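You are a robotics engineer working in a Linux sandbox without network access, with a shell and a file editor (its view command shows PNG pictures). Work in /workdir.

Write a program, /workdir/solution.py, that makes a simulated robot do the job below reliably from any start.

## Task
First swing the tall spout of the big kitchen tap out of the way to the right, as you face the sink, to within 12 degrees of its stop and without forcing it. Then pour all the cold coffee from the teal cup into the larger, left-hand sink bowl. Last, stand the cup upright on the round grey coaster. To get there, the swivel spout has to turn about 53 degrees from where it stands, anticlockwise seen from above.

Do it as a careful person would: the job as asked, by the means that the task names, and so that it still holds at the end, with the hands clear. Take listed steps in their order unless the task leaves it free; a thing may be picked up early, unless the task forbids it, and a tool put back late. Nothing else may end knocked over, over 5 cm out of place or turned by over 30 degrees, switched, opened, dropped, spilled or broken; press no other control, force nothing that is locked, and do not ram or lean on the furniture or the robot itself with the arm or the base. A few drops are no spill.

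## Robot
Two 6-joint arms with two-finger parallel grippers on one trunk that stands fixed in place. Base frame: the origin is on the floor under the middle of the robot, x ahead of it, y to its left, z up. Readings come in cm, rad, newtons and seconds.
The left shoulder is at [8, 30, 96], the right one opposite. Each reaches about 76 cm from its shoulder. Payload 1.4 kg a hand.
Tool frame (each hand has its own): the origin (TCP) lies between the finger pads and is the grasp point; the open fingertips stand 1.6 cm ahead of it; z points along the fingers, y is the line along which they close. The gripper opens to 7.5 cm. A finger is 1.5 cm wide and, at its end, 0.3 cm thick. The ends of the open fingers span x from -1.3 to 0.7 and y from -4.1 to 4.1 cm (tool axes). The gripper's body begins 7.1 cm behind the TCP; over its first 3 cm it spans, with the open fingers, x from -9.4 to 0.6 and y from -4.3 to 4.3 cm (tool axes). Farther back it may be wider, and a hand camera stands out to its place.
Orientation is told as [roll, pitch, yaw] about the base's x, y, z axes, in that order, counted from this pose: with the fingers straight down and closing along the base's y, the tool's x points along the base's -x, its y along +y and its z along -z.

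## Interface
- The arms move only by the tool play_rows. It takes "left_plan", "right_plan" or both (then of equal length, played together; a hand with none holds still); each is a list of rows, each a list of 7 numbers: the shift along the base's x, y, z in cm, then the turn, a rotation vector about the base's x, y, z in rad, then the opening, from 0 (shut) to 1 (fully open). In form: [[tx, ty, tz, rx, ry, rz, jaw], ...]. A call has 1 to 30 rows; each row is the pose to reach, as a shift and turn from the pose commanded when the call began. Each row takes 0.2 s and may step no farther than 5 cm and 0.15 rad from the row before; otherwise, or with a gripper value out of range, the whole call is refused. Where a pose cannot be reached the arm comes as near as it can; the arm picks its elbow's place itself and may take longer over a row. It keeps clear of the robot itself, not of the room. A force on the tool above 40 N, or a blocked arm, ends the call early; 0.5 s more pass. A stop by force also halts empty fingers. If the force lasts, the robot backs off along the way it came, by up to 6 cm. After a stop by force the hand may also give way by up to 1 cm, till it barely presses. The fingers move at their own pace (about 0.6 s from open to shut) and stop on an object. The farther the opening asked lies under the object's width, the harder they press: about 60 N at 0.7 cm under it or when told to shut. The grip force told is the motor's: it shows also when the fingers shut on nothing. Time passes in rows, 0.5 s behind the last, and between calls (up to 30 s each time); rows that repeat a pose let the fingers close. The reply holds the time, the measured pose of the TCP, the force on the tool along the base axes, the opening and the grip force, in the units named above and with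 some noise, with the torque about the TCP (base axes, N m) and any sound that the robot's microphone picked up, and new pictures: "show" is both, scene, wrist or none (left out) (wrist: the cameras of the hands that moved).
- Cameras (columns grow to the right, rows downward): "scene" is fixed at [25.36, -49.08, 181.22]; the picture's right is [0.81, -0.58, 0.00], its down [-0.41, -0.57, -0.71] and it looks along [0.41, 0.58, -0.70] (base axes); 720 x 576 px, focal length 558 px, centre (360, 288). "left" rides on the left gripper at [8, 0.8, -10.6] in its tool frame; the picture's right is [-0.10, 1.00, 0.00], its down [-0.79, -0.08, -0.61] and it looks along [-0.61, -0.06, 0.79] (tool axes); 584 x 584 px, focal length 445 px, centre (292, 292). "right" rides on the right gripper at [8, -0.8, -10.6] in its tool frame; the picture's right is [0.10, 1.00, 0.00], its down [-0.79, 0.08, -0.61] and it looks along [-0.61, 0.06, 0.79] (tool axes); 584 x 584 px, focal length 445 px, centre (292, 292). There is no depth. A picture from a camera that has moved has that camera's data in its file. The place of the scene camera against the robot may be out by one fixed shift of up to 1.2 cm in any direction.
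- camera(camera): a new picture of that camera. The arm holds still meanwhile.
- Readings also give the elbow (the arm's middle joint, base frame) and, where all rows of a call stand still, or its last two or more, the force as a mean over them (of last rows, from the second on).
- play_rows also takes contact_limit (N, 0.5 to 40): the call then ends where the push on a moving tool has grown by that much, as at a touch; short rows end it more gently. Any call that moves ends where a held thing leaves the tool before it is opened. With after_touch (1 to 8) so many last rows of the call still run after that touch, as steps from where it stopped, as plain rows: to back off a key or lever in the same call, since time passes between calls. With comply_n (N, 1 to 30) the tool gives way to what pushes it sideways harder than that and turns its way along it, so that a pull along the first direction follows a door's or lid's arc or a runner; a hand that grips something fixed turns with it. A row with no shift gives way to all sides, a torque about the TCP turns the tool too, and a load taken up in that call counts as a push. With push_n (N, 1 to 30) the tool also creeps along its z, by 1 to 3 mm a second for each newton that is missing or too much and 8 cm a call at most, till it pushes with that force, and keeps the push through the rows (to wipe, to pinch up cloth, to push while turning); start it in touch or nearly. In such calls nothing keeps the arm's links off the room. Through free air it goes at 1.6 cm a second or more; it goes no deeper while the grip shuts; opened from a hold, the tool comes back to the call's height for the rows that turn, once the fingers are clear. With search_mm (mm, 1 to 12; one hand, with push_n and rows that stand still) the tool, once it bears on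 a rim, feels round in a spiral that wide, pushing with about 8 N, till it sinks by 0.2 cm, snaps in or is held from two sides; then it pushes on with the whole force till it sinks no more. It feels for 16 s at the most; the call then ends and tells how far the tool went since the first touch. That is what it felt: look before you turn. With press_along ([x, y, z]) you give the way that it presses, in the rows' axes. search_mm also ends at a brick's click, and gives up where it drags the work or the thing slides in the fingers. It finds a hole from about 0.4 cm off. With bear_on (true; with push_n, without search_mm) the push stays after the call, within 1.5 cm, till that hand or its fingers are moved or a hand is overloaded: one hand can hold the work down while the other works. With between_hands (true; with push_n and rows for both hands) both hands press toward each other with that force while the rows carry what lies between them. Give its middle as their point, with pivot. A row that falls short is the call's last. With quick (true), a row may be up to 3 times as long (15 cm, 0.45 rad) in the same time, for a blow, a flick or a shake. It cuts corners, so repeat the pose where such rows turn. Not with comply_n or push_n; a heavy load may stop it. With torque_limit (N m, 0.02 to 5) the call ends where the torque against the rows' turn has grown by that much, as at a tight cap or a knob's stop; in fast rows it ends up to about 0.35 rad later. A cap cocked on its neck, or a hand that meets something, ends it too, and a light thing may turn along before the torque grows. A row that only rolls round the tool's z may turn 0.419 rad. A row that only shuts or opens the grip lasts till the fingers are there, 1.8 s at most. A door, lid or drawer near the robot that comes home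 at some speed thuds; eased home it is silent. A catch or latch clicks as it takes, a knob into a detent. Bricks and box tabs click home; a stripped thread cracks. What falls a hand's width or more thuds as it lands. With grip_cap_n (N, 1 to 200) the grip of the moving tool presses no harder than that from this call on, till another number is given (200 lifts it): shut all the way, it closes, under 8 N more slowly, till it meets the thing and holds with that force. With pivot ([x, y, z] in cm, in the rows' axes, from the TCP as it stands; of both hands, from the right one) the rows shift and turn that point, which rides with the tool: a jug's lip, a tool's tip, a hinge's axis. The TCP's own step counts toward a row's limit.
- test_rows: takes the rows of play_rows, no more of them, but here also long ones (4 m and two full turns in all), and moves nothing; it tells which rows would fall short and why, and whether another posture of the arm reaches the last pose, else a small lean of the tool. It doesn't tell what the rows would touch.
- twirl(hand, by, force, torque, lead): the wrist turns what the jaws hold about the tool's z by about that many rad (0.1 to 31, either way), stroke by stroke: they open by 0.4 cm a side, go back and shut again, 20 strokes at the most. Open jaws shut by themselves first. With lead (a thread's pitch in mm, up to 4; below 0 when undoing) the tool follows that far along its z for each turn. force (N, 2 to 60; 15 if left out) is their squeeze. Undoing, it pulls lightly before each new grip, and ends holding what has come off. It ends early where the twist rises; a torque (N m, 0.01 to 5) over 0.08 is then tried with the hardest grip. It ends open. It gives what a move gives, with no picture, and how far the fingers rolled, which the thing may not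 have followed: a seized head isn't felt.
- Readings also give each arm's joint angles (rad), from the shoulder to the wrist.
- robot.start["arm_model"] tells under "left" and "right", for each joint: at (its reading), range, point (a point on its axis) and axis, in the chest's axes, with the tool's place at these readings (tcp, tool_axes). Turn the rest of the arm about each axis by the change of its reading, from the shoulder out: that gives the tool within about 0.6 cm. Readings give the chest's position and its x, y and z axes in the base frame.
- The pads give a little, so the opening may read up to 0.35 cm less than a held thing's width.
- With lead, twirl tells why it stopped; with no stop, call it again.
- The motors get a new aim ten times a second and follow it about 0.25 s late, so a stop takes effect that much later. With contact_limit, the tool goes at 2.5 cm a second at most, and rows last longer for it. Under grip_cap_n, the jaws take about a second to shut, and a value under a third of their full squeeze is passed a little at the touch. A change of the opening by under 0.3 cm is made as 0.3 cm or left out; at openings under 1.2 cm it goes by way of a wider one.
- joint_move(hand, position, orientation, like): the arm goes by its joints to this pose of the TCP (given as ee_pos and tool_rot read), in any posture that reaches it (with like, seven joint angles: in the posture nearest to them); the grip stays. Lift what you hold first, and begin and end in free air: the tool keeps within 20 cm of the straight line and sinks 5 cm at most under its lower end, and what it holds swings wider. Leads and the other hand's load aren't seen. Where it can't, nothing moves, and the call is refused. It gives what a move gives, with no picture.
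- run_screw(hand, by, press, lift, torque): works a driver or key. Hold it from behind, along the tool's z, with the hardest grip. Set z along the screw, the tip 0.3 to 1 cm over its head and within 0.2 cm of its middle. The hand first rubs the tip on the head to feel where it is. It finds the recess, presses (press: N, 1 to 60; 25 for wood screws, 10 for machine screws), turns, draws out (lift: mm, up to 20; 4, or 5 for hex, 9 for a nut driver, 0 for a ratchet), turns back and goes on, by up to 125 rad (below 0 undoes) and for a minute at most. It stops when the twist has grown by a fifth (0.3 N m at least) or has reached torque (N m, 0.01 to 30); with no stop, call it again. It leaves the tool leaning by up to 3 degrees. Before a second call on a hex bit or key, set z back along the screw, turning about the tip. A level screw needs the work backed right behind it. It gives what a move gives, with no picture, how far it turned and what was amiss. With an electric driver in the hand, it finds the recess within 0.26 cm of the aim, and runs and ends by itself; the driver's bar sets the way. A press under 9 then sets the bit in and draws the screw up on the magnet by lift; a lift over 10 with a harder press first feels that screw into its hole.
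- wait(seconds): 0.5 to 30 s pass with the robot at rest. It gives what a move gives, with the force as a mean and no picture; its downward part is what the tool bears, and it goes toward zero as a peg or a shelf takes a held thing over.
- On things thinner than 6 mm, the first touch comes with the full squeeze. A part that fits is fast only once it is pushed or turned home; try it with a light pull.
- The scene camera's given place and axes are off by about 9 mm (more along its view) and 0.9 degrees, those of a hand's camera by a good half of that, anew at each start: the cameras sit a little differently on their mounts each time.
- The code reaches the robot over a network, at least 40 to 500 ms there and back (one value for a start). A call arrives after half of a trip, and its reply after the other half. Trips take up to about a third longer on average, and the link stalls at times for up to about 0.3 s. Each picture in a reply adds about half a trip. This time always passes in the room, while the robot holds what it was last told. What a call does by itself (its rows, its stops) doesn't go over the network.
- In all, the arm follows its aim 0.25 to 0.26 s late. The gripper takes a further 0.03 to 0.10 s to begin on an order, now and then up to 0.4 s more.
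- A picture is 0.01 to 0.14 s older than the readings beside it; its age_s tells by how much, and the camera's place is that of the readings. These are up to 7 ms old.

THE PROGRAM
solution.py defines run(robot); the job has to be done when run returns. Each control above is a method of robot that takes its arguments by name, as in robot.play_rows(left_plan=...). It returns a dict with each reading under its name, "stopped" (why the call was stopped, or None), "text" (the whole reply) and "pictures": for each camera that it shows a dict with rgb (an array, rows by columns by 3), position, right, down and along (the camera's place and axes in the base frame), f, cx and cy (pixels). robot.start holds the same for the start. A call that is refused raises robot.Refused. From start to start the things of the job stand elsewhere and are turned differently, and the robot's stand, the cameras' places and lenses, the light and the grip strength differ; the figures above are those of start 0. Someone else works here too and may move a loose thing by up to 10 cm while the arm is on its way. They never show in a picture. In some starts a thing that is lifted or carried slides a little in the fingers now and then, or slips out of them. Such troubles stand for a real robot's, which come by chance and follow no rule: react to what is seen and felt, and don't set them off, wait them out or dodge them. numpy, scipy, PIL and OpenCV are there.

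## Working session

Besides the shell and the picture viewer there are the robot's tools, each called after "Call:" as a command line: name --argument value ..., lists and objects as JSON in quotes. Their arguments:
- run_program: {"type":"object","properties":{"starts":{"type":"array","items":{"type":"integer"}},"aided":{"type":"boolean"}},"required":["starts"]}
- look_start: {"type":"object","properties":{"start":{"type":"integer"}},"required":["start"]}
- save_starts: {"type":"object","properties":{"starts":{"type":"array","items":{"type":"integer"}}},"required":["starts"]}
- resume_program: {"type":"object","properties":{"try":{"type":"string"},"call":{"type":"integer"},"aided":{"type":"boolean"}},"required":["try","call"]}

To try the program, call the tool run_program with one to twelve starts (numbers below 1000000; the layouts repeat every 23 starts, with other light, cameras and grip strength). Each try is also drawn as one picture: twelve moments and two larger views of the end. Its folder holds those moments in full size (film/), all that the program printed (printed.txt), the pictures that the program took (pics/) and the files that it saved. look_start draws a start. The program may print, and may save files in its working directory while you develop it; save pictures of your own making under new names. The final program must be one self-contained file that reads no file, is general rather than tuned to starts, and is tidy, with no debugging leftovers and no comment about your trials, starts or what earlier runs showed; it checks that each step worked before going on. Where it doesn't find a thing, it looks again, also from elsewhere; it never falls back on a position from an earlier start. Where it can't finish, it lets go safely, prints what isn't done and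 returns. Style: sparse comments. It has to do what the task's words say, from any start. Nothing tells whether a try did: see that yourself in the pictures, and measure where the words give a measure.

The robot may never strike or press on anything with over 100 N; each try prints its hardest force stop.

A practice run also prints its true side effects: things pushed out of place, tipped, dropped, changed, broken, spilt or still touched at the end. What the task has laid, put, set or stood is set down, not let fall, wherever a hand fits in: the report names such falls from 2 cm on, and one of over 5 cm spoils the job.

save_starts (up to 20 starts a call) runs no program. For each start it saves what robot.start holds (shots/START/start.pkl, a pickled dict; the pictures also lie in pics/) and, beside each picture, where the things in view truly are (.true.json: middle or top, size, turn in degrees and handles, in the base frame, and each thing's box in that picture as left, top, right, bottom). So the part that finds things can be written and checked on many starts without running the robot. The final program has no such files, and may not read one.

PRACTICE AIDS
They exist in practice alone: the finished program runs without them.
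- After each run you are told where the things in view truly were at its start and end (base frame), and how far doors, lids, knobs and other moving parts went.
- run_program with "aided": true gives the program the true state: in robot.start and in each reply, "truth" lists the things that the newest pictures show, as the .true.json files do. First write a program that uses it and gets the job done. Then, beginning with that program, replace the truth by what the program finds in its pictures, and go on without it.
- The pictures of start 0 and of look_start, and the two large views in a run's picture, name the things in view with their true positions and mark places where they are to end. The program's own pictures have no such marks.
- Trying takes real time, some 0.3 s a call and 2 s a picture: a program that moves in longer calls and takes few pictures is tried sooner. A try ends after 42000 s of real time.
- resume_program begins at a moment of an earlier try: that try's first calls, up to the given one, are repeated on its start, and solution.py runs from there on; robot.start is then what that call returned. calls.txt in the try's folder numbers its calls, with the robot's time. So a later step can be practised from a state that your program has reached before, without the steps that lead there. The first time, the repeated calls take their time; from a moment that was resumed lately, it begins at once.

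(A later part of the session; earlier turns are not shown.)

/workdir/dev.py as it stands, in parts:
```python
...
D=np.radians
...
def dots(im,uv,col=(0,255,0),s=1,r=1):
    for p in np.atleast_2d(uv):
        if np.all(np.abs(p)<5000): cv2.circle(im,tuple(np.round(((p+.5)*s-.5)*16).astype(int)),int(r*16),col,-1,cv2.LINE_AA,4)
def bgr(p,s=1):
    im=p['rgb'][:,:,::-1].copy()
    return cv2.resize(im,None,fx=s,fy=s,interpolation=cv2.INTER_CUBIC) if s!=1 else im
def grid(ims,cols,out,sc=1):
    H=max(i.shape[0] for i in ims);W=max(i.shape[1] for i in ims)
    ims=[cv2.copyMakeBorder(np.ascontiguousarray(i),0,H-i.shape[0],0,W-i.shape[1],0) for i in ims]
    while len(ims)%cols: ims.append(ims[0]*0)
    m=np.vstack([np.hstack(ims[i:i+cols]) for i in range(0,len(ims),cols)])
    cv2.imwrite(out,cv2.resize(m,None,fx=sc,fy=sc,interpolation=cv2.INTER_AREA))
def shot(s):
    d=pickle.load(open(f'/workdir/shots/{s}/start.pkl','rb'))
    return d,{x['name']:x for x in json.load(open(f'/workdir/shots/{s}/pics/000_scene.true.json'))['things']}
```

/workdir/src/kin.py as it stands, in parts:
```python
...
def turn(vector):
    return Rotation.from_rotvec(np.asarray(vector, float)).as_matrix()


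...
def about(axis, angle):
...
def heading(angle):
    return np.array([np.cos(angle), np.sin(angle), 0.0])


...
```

View /workdir/v/a.png

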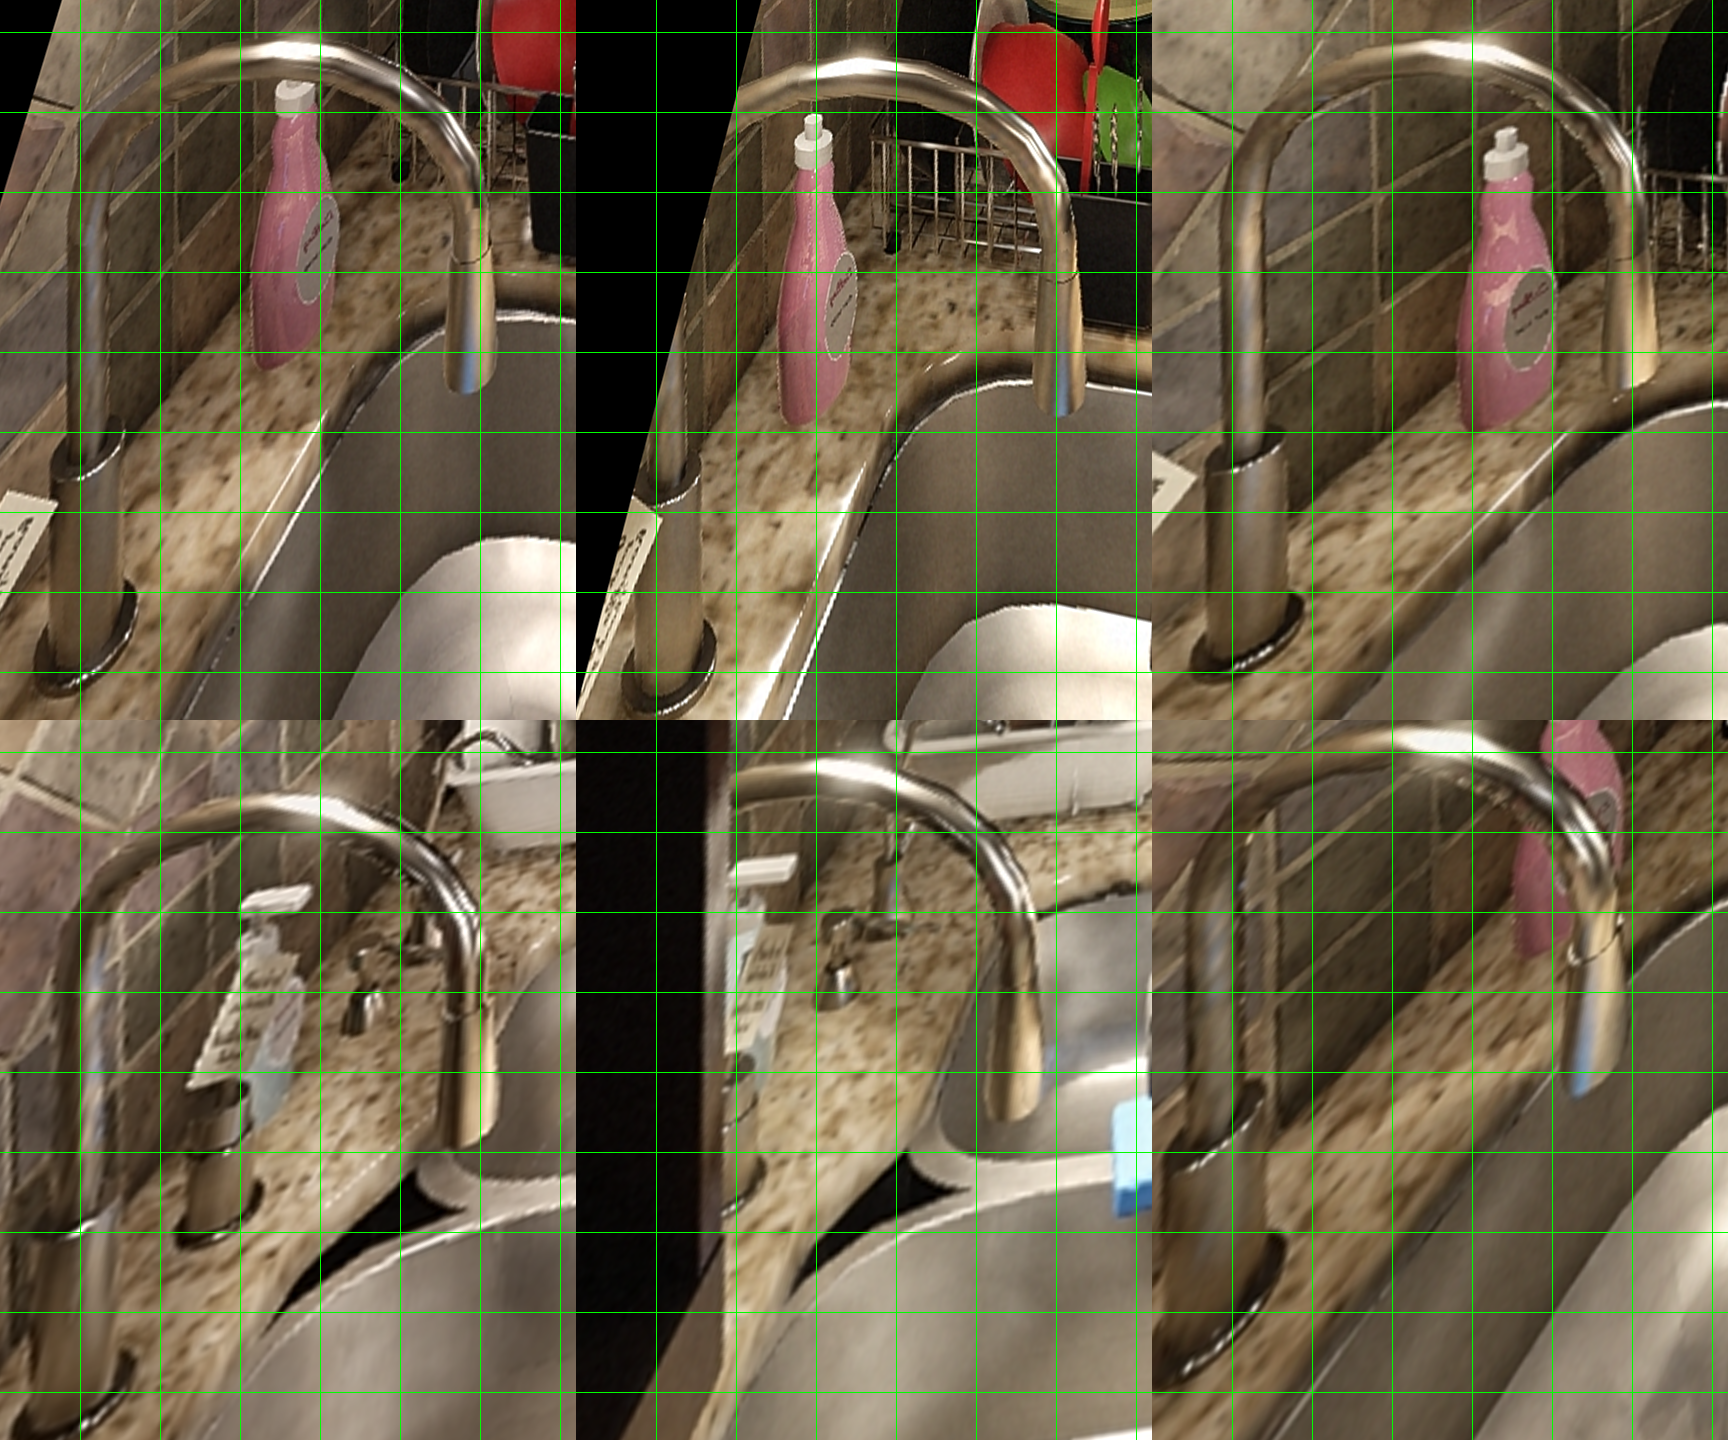

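View /workdir/v/b.png

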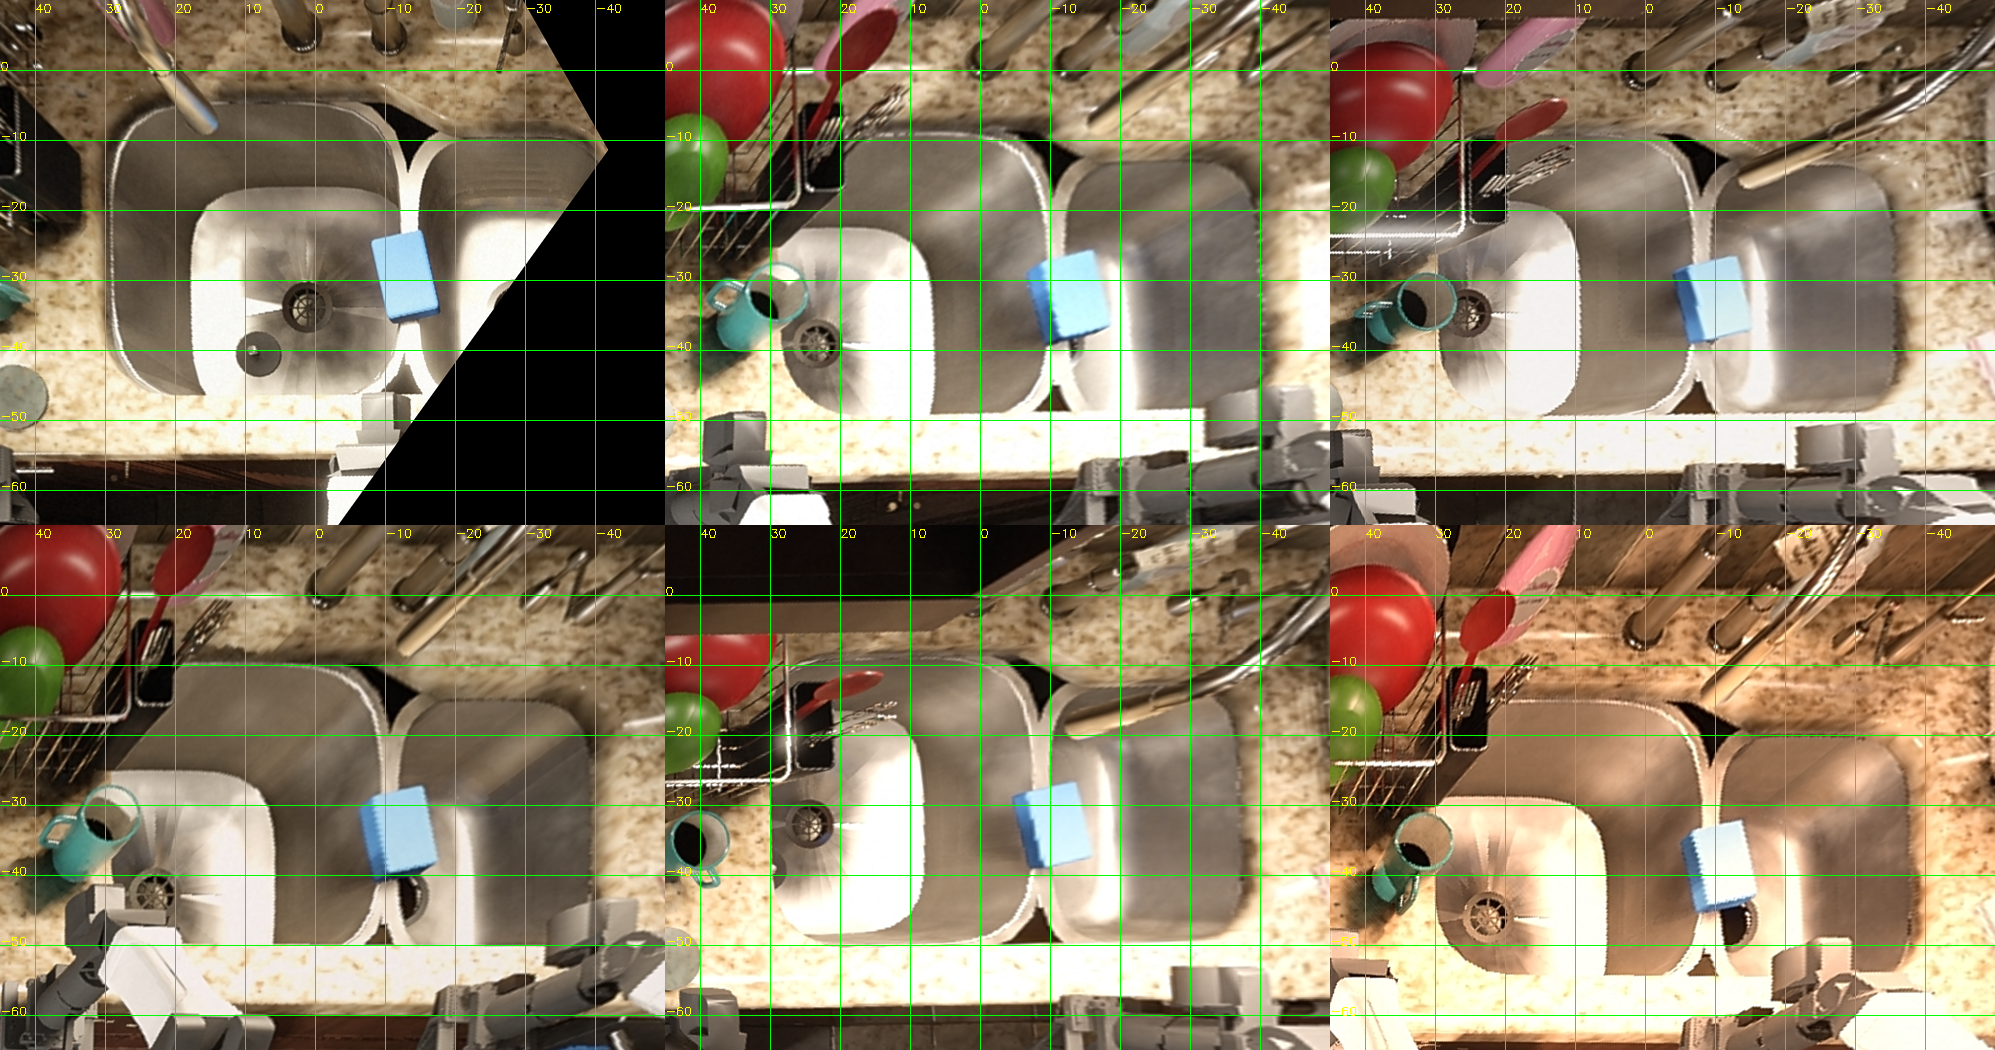

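```bash
cd /workdir; cat > src/edges.py <<'E'
import cv2
from scipy.ndimage import map_coordinates


def unit(v):
    return v / (np.linalg.norm(v, axis=-1, keepdims=True) + 1e-9)


def outline(points, radius=0.0, weight=1.0):
    """Edge model rows: point, tangent, signed tube radius, weight."""
    points = np.asarray(points, float)
    rows = np.zeros((len(points), 8))
    rows[:, :3], rows[:, 3:6] = points, unit(np.gradient(points, axis=0))
    rows[:, 6], rows[:, 7] = radius, weight
    return rows


def tube(points, radius, weight=1.0):
    return np.vstack([outline(points, radius, weight), outline(points, -np.asarray(radius), weight)])


def circle(radius, z, n=48):
    a = (np.arange(n) + 0.5) * 2 * np.pi / n
    return np.stack([radius * np.cos(a), radius * np.sin(a), np.full(n, z)], 1)


def placed(model, pos, axes):
    out = model.copy()
    out[:, :3], out[:, 3:6] = model[:, :3] @ axes.T + pos, model[:, 3:6] @ axes.T
    return out


class View:
    def __init__(self, picture):
        self.pos = np.array(picture["position"], float)
        self.axes = np.array([picture["right"], picture["down"], picture["along"]], float)
        self.f, self.centre = picture["f"], np.array([picture["cx"], picture["cy"]]) - 0.5
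        self.rgb = np.asarray(picture["rgb"], np.float32)
        self.free = np.ones(self.rgb.shape[:2], np.float32)
        r, g, b = cv2.split(np.log(cv2.GaussianBlur(self.rgb, (0, 0), 0.9) + 25.0))
        channels = np.dstack([(r + g + b) / 3, 1.5 * (r - g), 0.75 * (r + g) - 1.5 * b])
        gx, gy = (cv2.Sobel(channels, cv2.CV_32F, *d, scale=0.125) for d in ((1, 0), (0, 1)))
        self.tensor = np.dstack([(gx * gx - gy * gy).sum(2), 2 * (gx * gy).sum(2), (gx * gx + gy * gy).sum(2)])

    def project(self, points):
        local = (points - self.pos) @ self.axes.T
        return self.centre + self.f * local[..., :2] / np.maximum(local[..., 2:], 1.0)

    def sample(self, image, uv):
        flat = uv.reshape(-1, 2).astype(np.float32)
        flat = np.pad(flat, ((0, -len(flat) % 1024), (0, 0))).reshape(-1, 1024, 2)
        out = cv2.remap(image, flat, None, cv2.INTER_LINEAR).reshape(-1, *image.shape[2:])
        return out[:uv[..., 0].size].reshape(uv.shape[:-1] + image.shape[2:])

    def contour(self, model, shift=0.0):
        """Pixels and pixel normals of a model's edges."""
        points, along = model[:, :3] + shift, model[:, 3:6]
        points = points + model[:, 6:7] * unit(np.cross(along, points - self.pos))
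        uv = self.project(points)
        step = unit(self.project(points + 0.05 * along) - uv)
        return uv, np.stack([-step[..., 1], step[..., 0]], -1)

    def agreement(self, blur=0.0):
        field = self.tensor[..., :2] / (self.tensor[..., 2:] + 0.025 ** 2) * self.free[..., None]
        return cv2.GaussianBlur(field, (0, 0), blur) if blur else field

    def support(self, field, model, shift=0.0):
        """How well picture edges run along the model's edges, -1 to 1."""
        uv, n = self.contour(model, shift)
        seen = self.sample(field, uv)
        fit = seen[..., 0] * (n[..., 0] ** 2 - n[..., 1] ** 2) + seen[..., 1] * 2 * n[..., 0] * n[..., 1]
        return fit @ model[:, 7] / model[:, 7].sum()

    def nearest_edges(self, model, span):
        uv, n = self.contour(model)
        steps = np.linspace(-span, span, 25)
        probes = uv[:, None] + steps[:, None] * n[:, None]
        t = self.sample(self.tensor, probes)
        across = t[..., 0] * (n[:, :1] ** 2 - n[:, 1:] ** 2) + t[..., 1] * 2 * n[:, :1] * n[:, 1:]
        strength = np.sqrt(np.maximum(across, 0)) * self.sample(self.free, probes)
        peak = np.zeros_like(strength)
        inner = strength[:, 1:-1]
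        peak[:, 1:-1] = inner * (inner >= strength[:, :-2]) * (inner >= strength[:, 2:])
        merit = peak / (peak + 0.04) * np.exp(-(steps / span) ** 2)
        best = merit.argmax(1)
        rows = np.arange(len(model))
        return probes[rows, best], n, merit[rows, best] * model[:, 7]

    def refine(self, build, sigma, spans=(6, 4, 3, 2, 2), start=None):
        """Parameters of build() that lay its edges on the picture's; sigma is their prior spread."""
        sigma = np.asarray(sigma, float)
        x = np.zeros(len(sigma)) if start is None else np.array(start, float)
        for span in spans:
            target, n, weight = self.nearest_edges(build(x), span)

            def misfit(p):
                return ((self.contour(build(p))[0] - target) * n).sum(1)

            r0 = misfit(x)
            jac = np.stack([(misfit(x + 0.01 * s * e) - r0) / 0.01 for s, e in zip(sigma, np.eye(len(x)))], 1)
            step = np.zeros(len(x))
            for scale in (span, span / 2, span / 3, span / 3):
                w = weight / (1 + ((r0 + jac @ step) / scale) ** 2) ** 2 / 2.0
                step = -np.linalg.solve(jac.T @ (jac * w[:, None]) + np.eye(len(x)), jac.T @ (w * r0) + x / sigma)
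            x = x + step * sigma
        return x
E
cat > cal.py <<'E'
from dev import *
exec(open('src/edges.py').read())
from scipy.interpolate import CubicSpline
def tap0():
    a=np.linspace(0,np.pi,30)[1:-1]
    path=np.vstack([[[0,0,z] for z in np.arange(11,25,1.2)],np.stack([12.1-12.1*np.cos(a),0*a,25+9.8*np.sin(a)],1),[[24.2,0,z] for z in (25,24,23)]])
    return np.vstack([tube(path,1.2),tube([[0,0,z] for z in np.arange(1.5,10,1.2)],2.2),tube([[24.2,0,z] for z in np.linspace(22,15.5,7)],np.linspace(1.35,1.6,7))])
def known(T,cam,tap):
    piv=np.array(T['swivel spout']['pivot']);c=T['teal coffee cup'];ax=np.array(c['centre'])-1.8*heading(D(c['yaw']));ax[2]=91.5
    co=np.array(T['slate coaster']['centre']);co[2]=91.5
    sp=np.array(T['blue sponge']['corners']);sp[:,2]+=1.2
    I=np.eye(3)
    parts=[placed(tap,piv,about('z',D(169))),placed(np.vstack([outline(circle(3.7,8.4,24)),outline(circle(3.3,8.5,24)),tube([[0,0,z] for z in range(1,8)],3.7)]),ax,I),placed(outline(circle(4.5,.6,36)),co,I)]
    for i in range(4): parts.append(outline(np.linspace(sp[i],sp[(i+1)%4],9)[1:-1]))
    return np.vstack(parts)
def mover(model,cam):
    return lambda x: placed(model,cam-turn(x[:3])@cam+x[3:6],turn(x[:3]))
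def corrected(v,x):
    R=turn(x[:3]);v.axes=v.axes@R;v.pos=v.pos-R.T@x[3:6]
if __name__=='__main__':
  import os
  out={};ims=[]
  for s in sorted(int(x) for x in os.listdir('shots')):
    d,T=shot(s);p=d['pictures']['scene'];v=View(p)
    m=known(T,v.pos,tap0());b=mover(m,v.pos);F=v.agreement(1.5)
    best=max((v.support(F,b(np.r_[v.axes.T@[a,c,r],0,0,0])),a,c,r) for a in np.arange(-.04,.041,.003) for c in np.arange(-.04,.041,.003) for r in (-.015,0,.015))
    x=v.refine(b,[.016]*3+[1.2]*3,spans=(5,4,3,2,2,2),start=np.r_[v.axes.T@best[1:],0,0,0])
    print(s,round(best[0],2),round(v.support(v.agreement(),b(x)),2),np.degrees(x[:3]),x[3:])
    out[s]=x
    im=bgr(p);dots(im,v.contour(b(x))[0],r=.8);ims.append(im)
  pickle.dump(out,open('camfix.pkl','wb'))
  grid(ims[:6],3,'v/a.png')
E
time python3 cal.py
```

```text
0 0.55 0.64 [ 0.27 -1.35  0.15] [ 1.01 -0.1   0.96]
1 0.51 0.58 [-0.06 -0.36  0.42] [-0.16  0.36 -0.33]
2 0.55 0.63 [-0.16 -0.66  0.5 ] [-0.56 -0.05  0.54]
3 0.52 0.62 [-0.58  0.43  1.16] [-0.55 -0.54  0.74]
4 0.56 0.66 [-0.2  -0.84 -0.12] [ 0.44 -0.21  0.1 ]
5 0.51 0.61 [-0.32  0.24 -0.37] [-0.79 -0.72 -0.03]
6 0.49 0.58 [-0.49 -0.63  0.04] [-0.05 -0.4   0.33]
7 0.49 0.54 [ 0.04 -0.13  0.1 ] [-0.39 -0.18  0.04]
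8 0.47 0.55 [-0.44 -0.21  0.24] [ 0.18 -0.16  0.67]
9 0.45 0.56 [-0.19  1.04 -0.54] [-1.27  0.6  -0.42]
11 0.45 0.58 [ 1.12 -0.98 -0.83] [ 0.44 -0.34  0.08]
12 0.44 0.52 [ 0.05  0.33 -0.04] [-0.75  0.51 -0.04]
13 0.5 0.61 [-0.08 -0.23 -0.59] [ 0.18  0.4  -0.16]
14 0.48 0.57 [-0.51  0.52  1.25] [-0.89  0.36  0.16]
15 0.38 0.45 [ 0.07 -0.84  0.31] [0.44 0.49 0.14]
16 0.54 0.64 [0.06 0.29 0.45] [-0.82 -0.46 -0.66]
17 0.44 0.5 [0.57 0.1  0.45] [-0.06  0.57 -0.17]
18 0.41 0.45 [-0.14 -0.78 -0.47] [ 0.22 -0.35  0.06]
19 0.42 0.51 [-0.46 -0.38 -0.3 ] [ 0.14 -0.03  0.87]
20 0.52 0.61 [-0.45 -0.18  0.06] [-0.08 -0.15  0.43]
21 0.51 0.6 [-0.31 -0.67 -0.09] [-0.13 -0.2   0.59]
22 0.5 0.62 [0.55 0.06 0.27] [-0.94  0.46  0.1 ]
23 0.51 0.61 [-0.43 -0.22  0.29] [ 0.06 -0.4  -0.25]
24 0.48 0.57 [0.01 0.26 1.31] [-0.89  0.03  0.4 ]
25 0.44 0.48 [-0.48  0.19 -0.66] [-0.04  0.    0.19]
26 0.5 0.59 [-0.5  -0.71  0.06] [0.15 0.42 0.64]
27 0.61 0.67 [-0.12 -0.22 -0.94] [-0.06 -0.4   0.38]
28 0.38 0.45 [ 0.14 -0.69  0.02] [ 0.69 -0.47  0.86]
29 0.49 0.57 [ 0.51  0.11 -0.26] [-0.52  0.52  0.03]
30 0.47 0.65 [-0.38  0.36  0.72] [-1.13  1.33 -0.44]
31 0.49 0.61 [-0.01 -0.86 -0.62] [0.86 0.67 0.2 ]
32 0.44 0.51 [-0.16 -0.15 -0.04] [-0.45 -0.   -0.51]
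34 0.53 0.63 [ 0.54  0.31 -0.03] [0.27 0.31 0.14]
35 0.42 0.51 [ 0.64 -0.7  -0.4 ] [0.63 0.42 0.19]
36 0.43 0.5 [-0.27 -0.57 -0.61] [0.21 0.3  0.86]
37 0.38 0.47 [0.1  0.03 0.03] [-0.9  -0.56  0.42]
38 0.53 0.63 [ 0.04 -0.13  0.48] [-0.61 -0.34 -0.04]
39 0.46 0.55 [0.53 0.06 0.27] [0.35 0.06 0.36]
real	0m16.856s
user	0m16.247s
sys	0m0.383s
```

View /workdir/v/a.png

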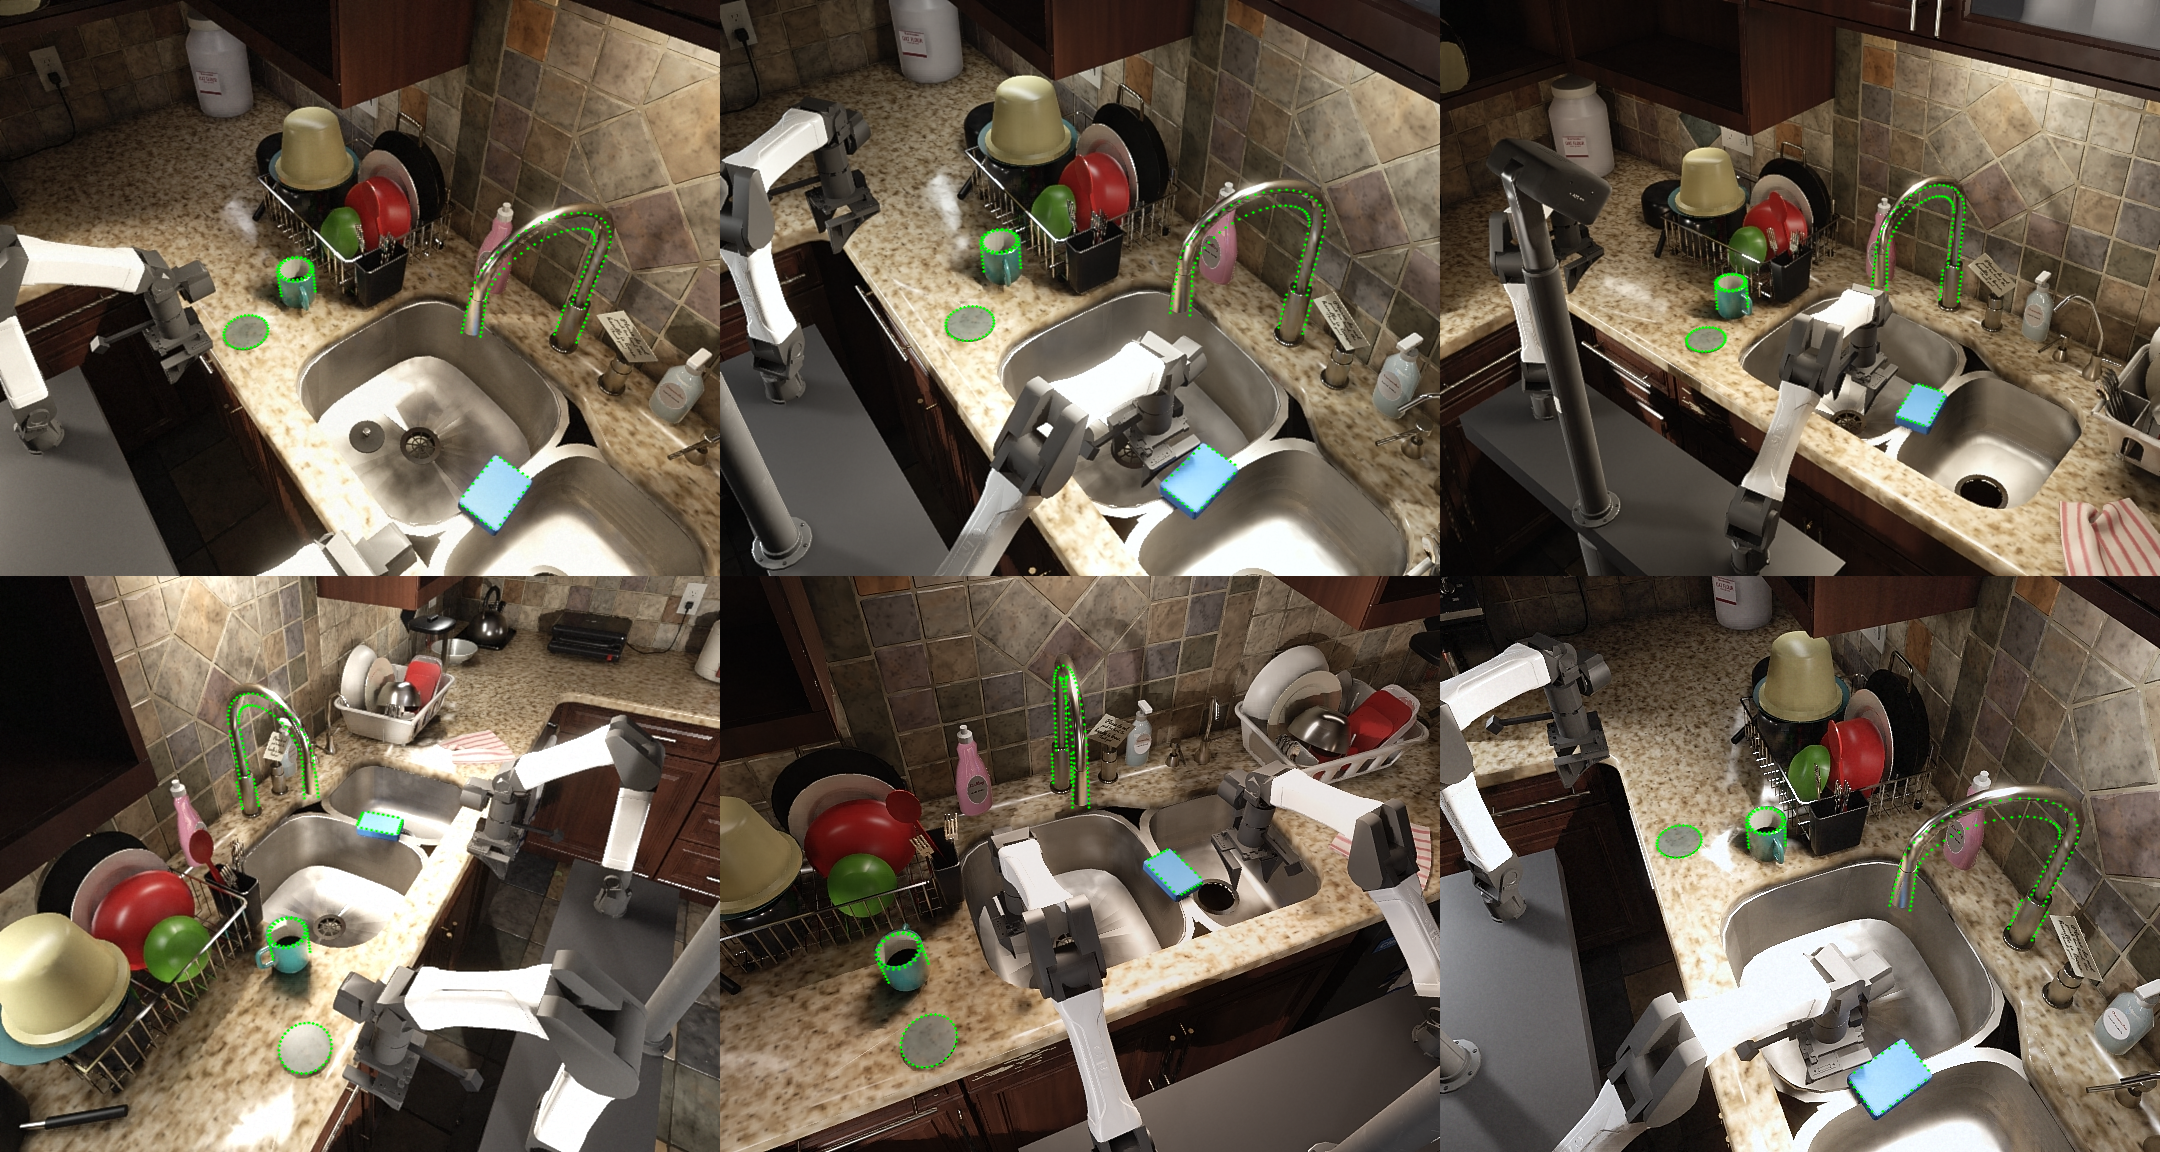

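```bash
cd /workdir; cat > cal2.py <<'E'
from cal import *
import os
from scipy.optimize import minimize
def tap(p):
    z0,top,reach,z1,e,r,rs,hs,zh0,zh1,r0,r1,skew=p
    a=np.linspace(0,np.pi,30)[1:-1]
    u=reach/2*(1-np.sign(np.cos(a))*np.abs(np.cos(a))**e)+skew*np.sin(a)**2
    zb=z0+(z1-z0)*a/np.pi
    path=np.vstack([[[0,0,z] for z in np.linspace(hs+1,z0,12)],np.stack([u,0*a,zb+(top-zb)*np.sin(a)**e],1),[[reach,0,z] for z in np.linspace(z1,zh0+.3,2)]])
    ends=[outline(circle(rs,hs,16)),outline(circle(r1,zh1,16)+[reach,0,0])]
    return np.vstack([tube(path,r),tube([[0,0,z] for z in np.linspace(1.5,hs-.5,8)],rs),tube([[reach,0,z] for z in np.linspace(zh0,zh1,8)],np.linspace(r0,r1,8))]+ends)
p=np.array([27,36.5,24.4,27,1,1.2,2.2,11,24,17,1.35,1.6,0])
X=pickle.load(open('camfix.pkl','rb'))
S={s:shot(s) for s in X};V={s:View(S[s][0]['pictures']['scene']) for s in X}
F={s:V[s].agreement() for s in X}
for it in range(4):
    for s in X:
        v=V[s];b=mover(known(S[s][1],v.pos,tap(p)),v.pos)
        X[s]=v.refine(b,[.016]*3+[1.2]*3,spans=(4,3,2,2),start=X[s])
    def cost(p):
        m=tap(p);t=0
        for s in X:
            piv=np.array(S[s][1]['swivel spout']['pivot'])
            t+=V[s].support(F[s],mover(placed(m,piv,about('z',D(169))),V[s].pos)(X[s]))
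        return -t/len(X)
    sc=np.array([1,.3,.2,1,.05,.1,.1,.5,.5,.5,.1,.1,.3])
    r=minimize(lambda z:cost(p+z*sc),np.zeros(len(p)),method='Powell',options=dict(maxiter=2,xtol=.05),bounds=[(-2,2)]*len(p))
    p=p+r.x*sc;print(r.fun,p)
pickle.dump(X,open('camfix.pkl','wb'))
ims=[]
for s in [15,37,39,7,4,0]:
    v=V[s];im=bgr(S[s][0]['pictures']['scene'],2);uv=v.contour(mover(placed(tap(p),np.array(S[s][1]['swivel spout']['pivot']),about('z',D(169))),v.pos)(X[s]))[0]
    dots(im,uv,s=2,r=1);a=np.maximum(uv.min(0)*2-20,0).astype(int);b=(uv.max(0)*2+20).astype(int);ims.append(im[a[1]:b[1],a[0]:b[0]])
grid(ims,3,'v/a.png')
ims=[]
for s in X: corrected(V[s],X[s])
for z in (0,-4,-23):
  for sd in (1,-1):
    y,x=np.meshgrid(np.arange(45,-50,-1/8),np.arange(6,-62,-1/8));acc=0;cnt=0
    for s in X:
        v=V[s]
        if np.sign(v.pos[1])!=sd: continue
        uv=v.project(np.array(S[s][1]['swivel spout']['pivot'])+np.stack([x,y,0*x+z],-1))
        acc=acc+v.sample(v.rgb,uv);cnt=cnt+v.sample(v.free,uv)
    im=(acc/np.maximum(cnt,1e-3)[...,None]).clip(0,255).astype(np.uint8)[:,:,::-1].copy()
    for a in range(-50,45,5):
      for b in range(-60,10,5): cv2.circle(im,((45-a)*8,(6-b)*8),1+(a%10==0 and b%10==0),(0,255,0),-1)
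    for a in range(-50,45,10): cv2.putText(im,str(a),((45-a)*8,12),0,.4,(0,255,255))
    for a in range(-60,10,10): cv2.putText(im,str(a),(0,(6-a)*8),0,.4,(0,255,255))
    ims.append(im)
grid(ims,2,'v/b.png')
E
time python3 cal2.py
```

```text
-0.47154862586793433 [27.44 36.99 24.43 26.9   1.01  1.    2.   11.98 23.02 17.12  1.15  1.45 -0.04]
-0.5482583089754384 [27.16 37.02 24.47 26.7   1.01  0.99  1.86 12.48 22.38 17.08  1.11  1.38 -0.18]
-0.5591295631999907 [27.21 37.06 24.49 26.61  1.01  0.97  1.84 12.5  22.3  17.09  1.12  1.35 -0.17]
-0.5613037096518037 [27.16 37.12 24.52 26.66  1.02  0.97  1.84 12.53 22.28 17.12  1.13  1.34 -0.24]
real	0m11.621s
user	0m10.832s
sys	0m1.327s
```

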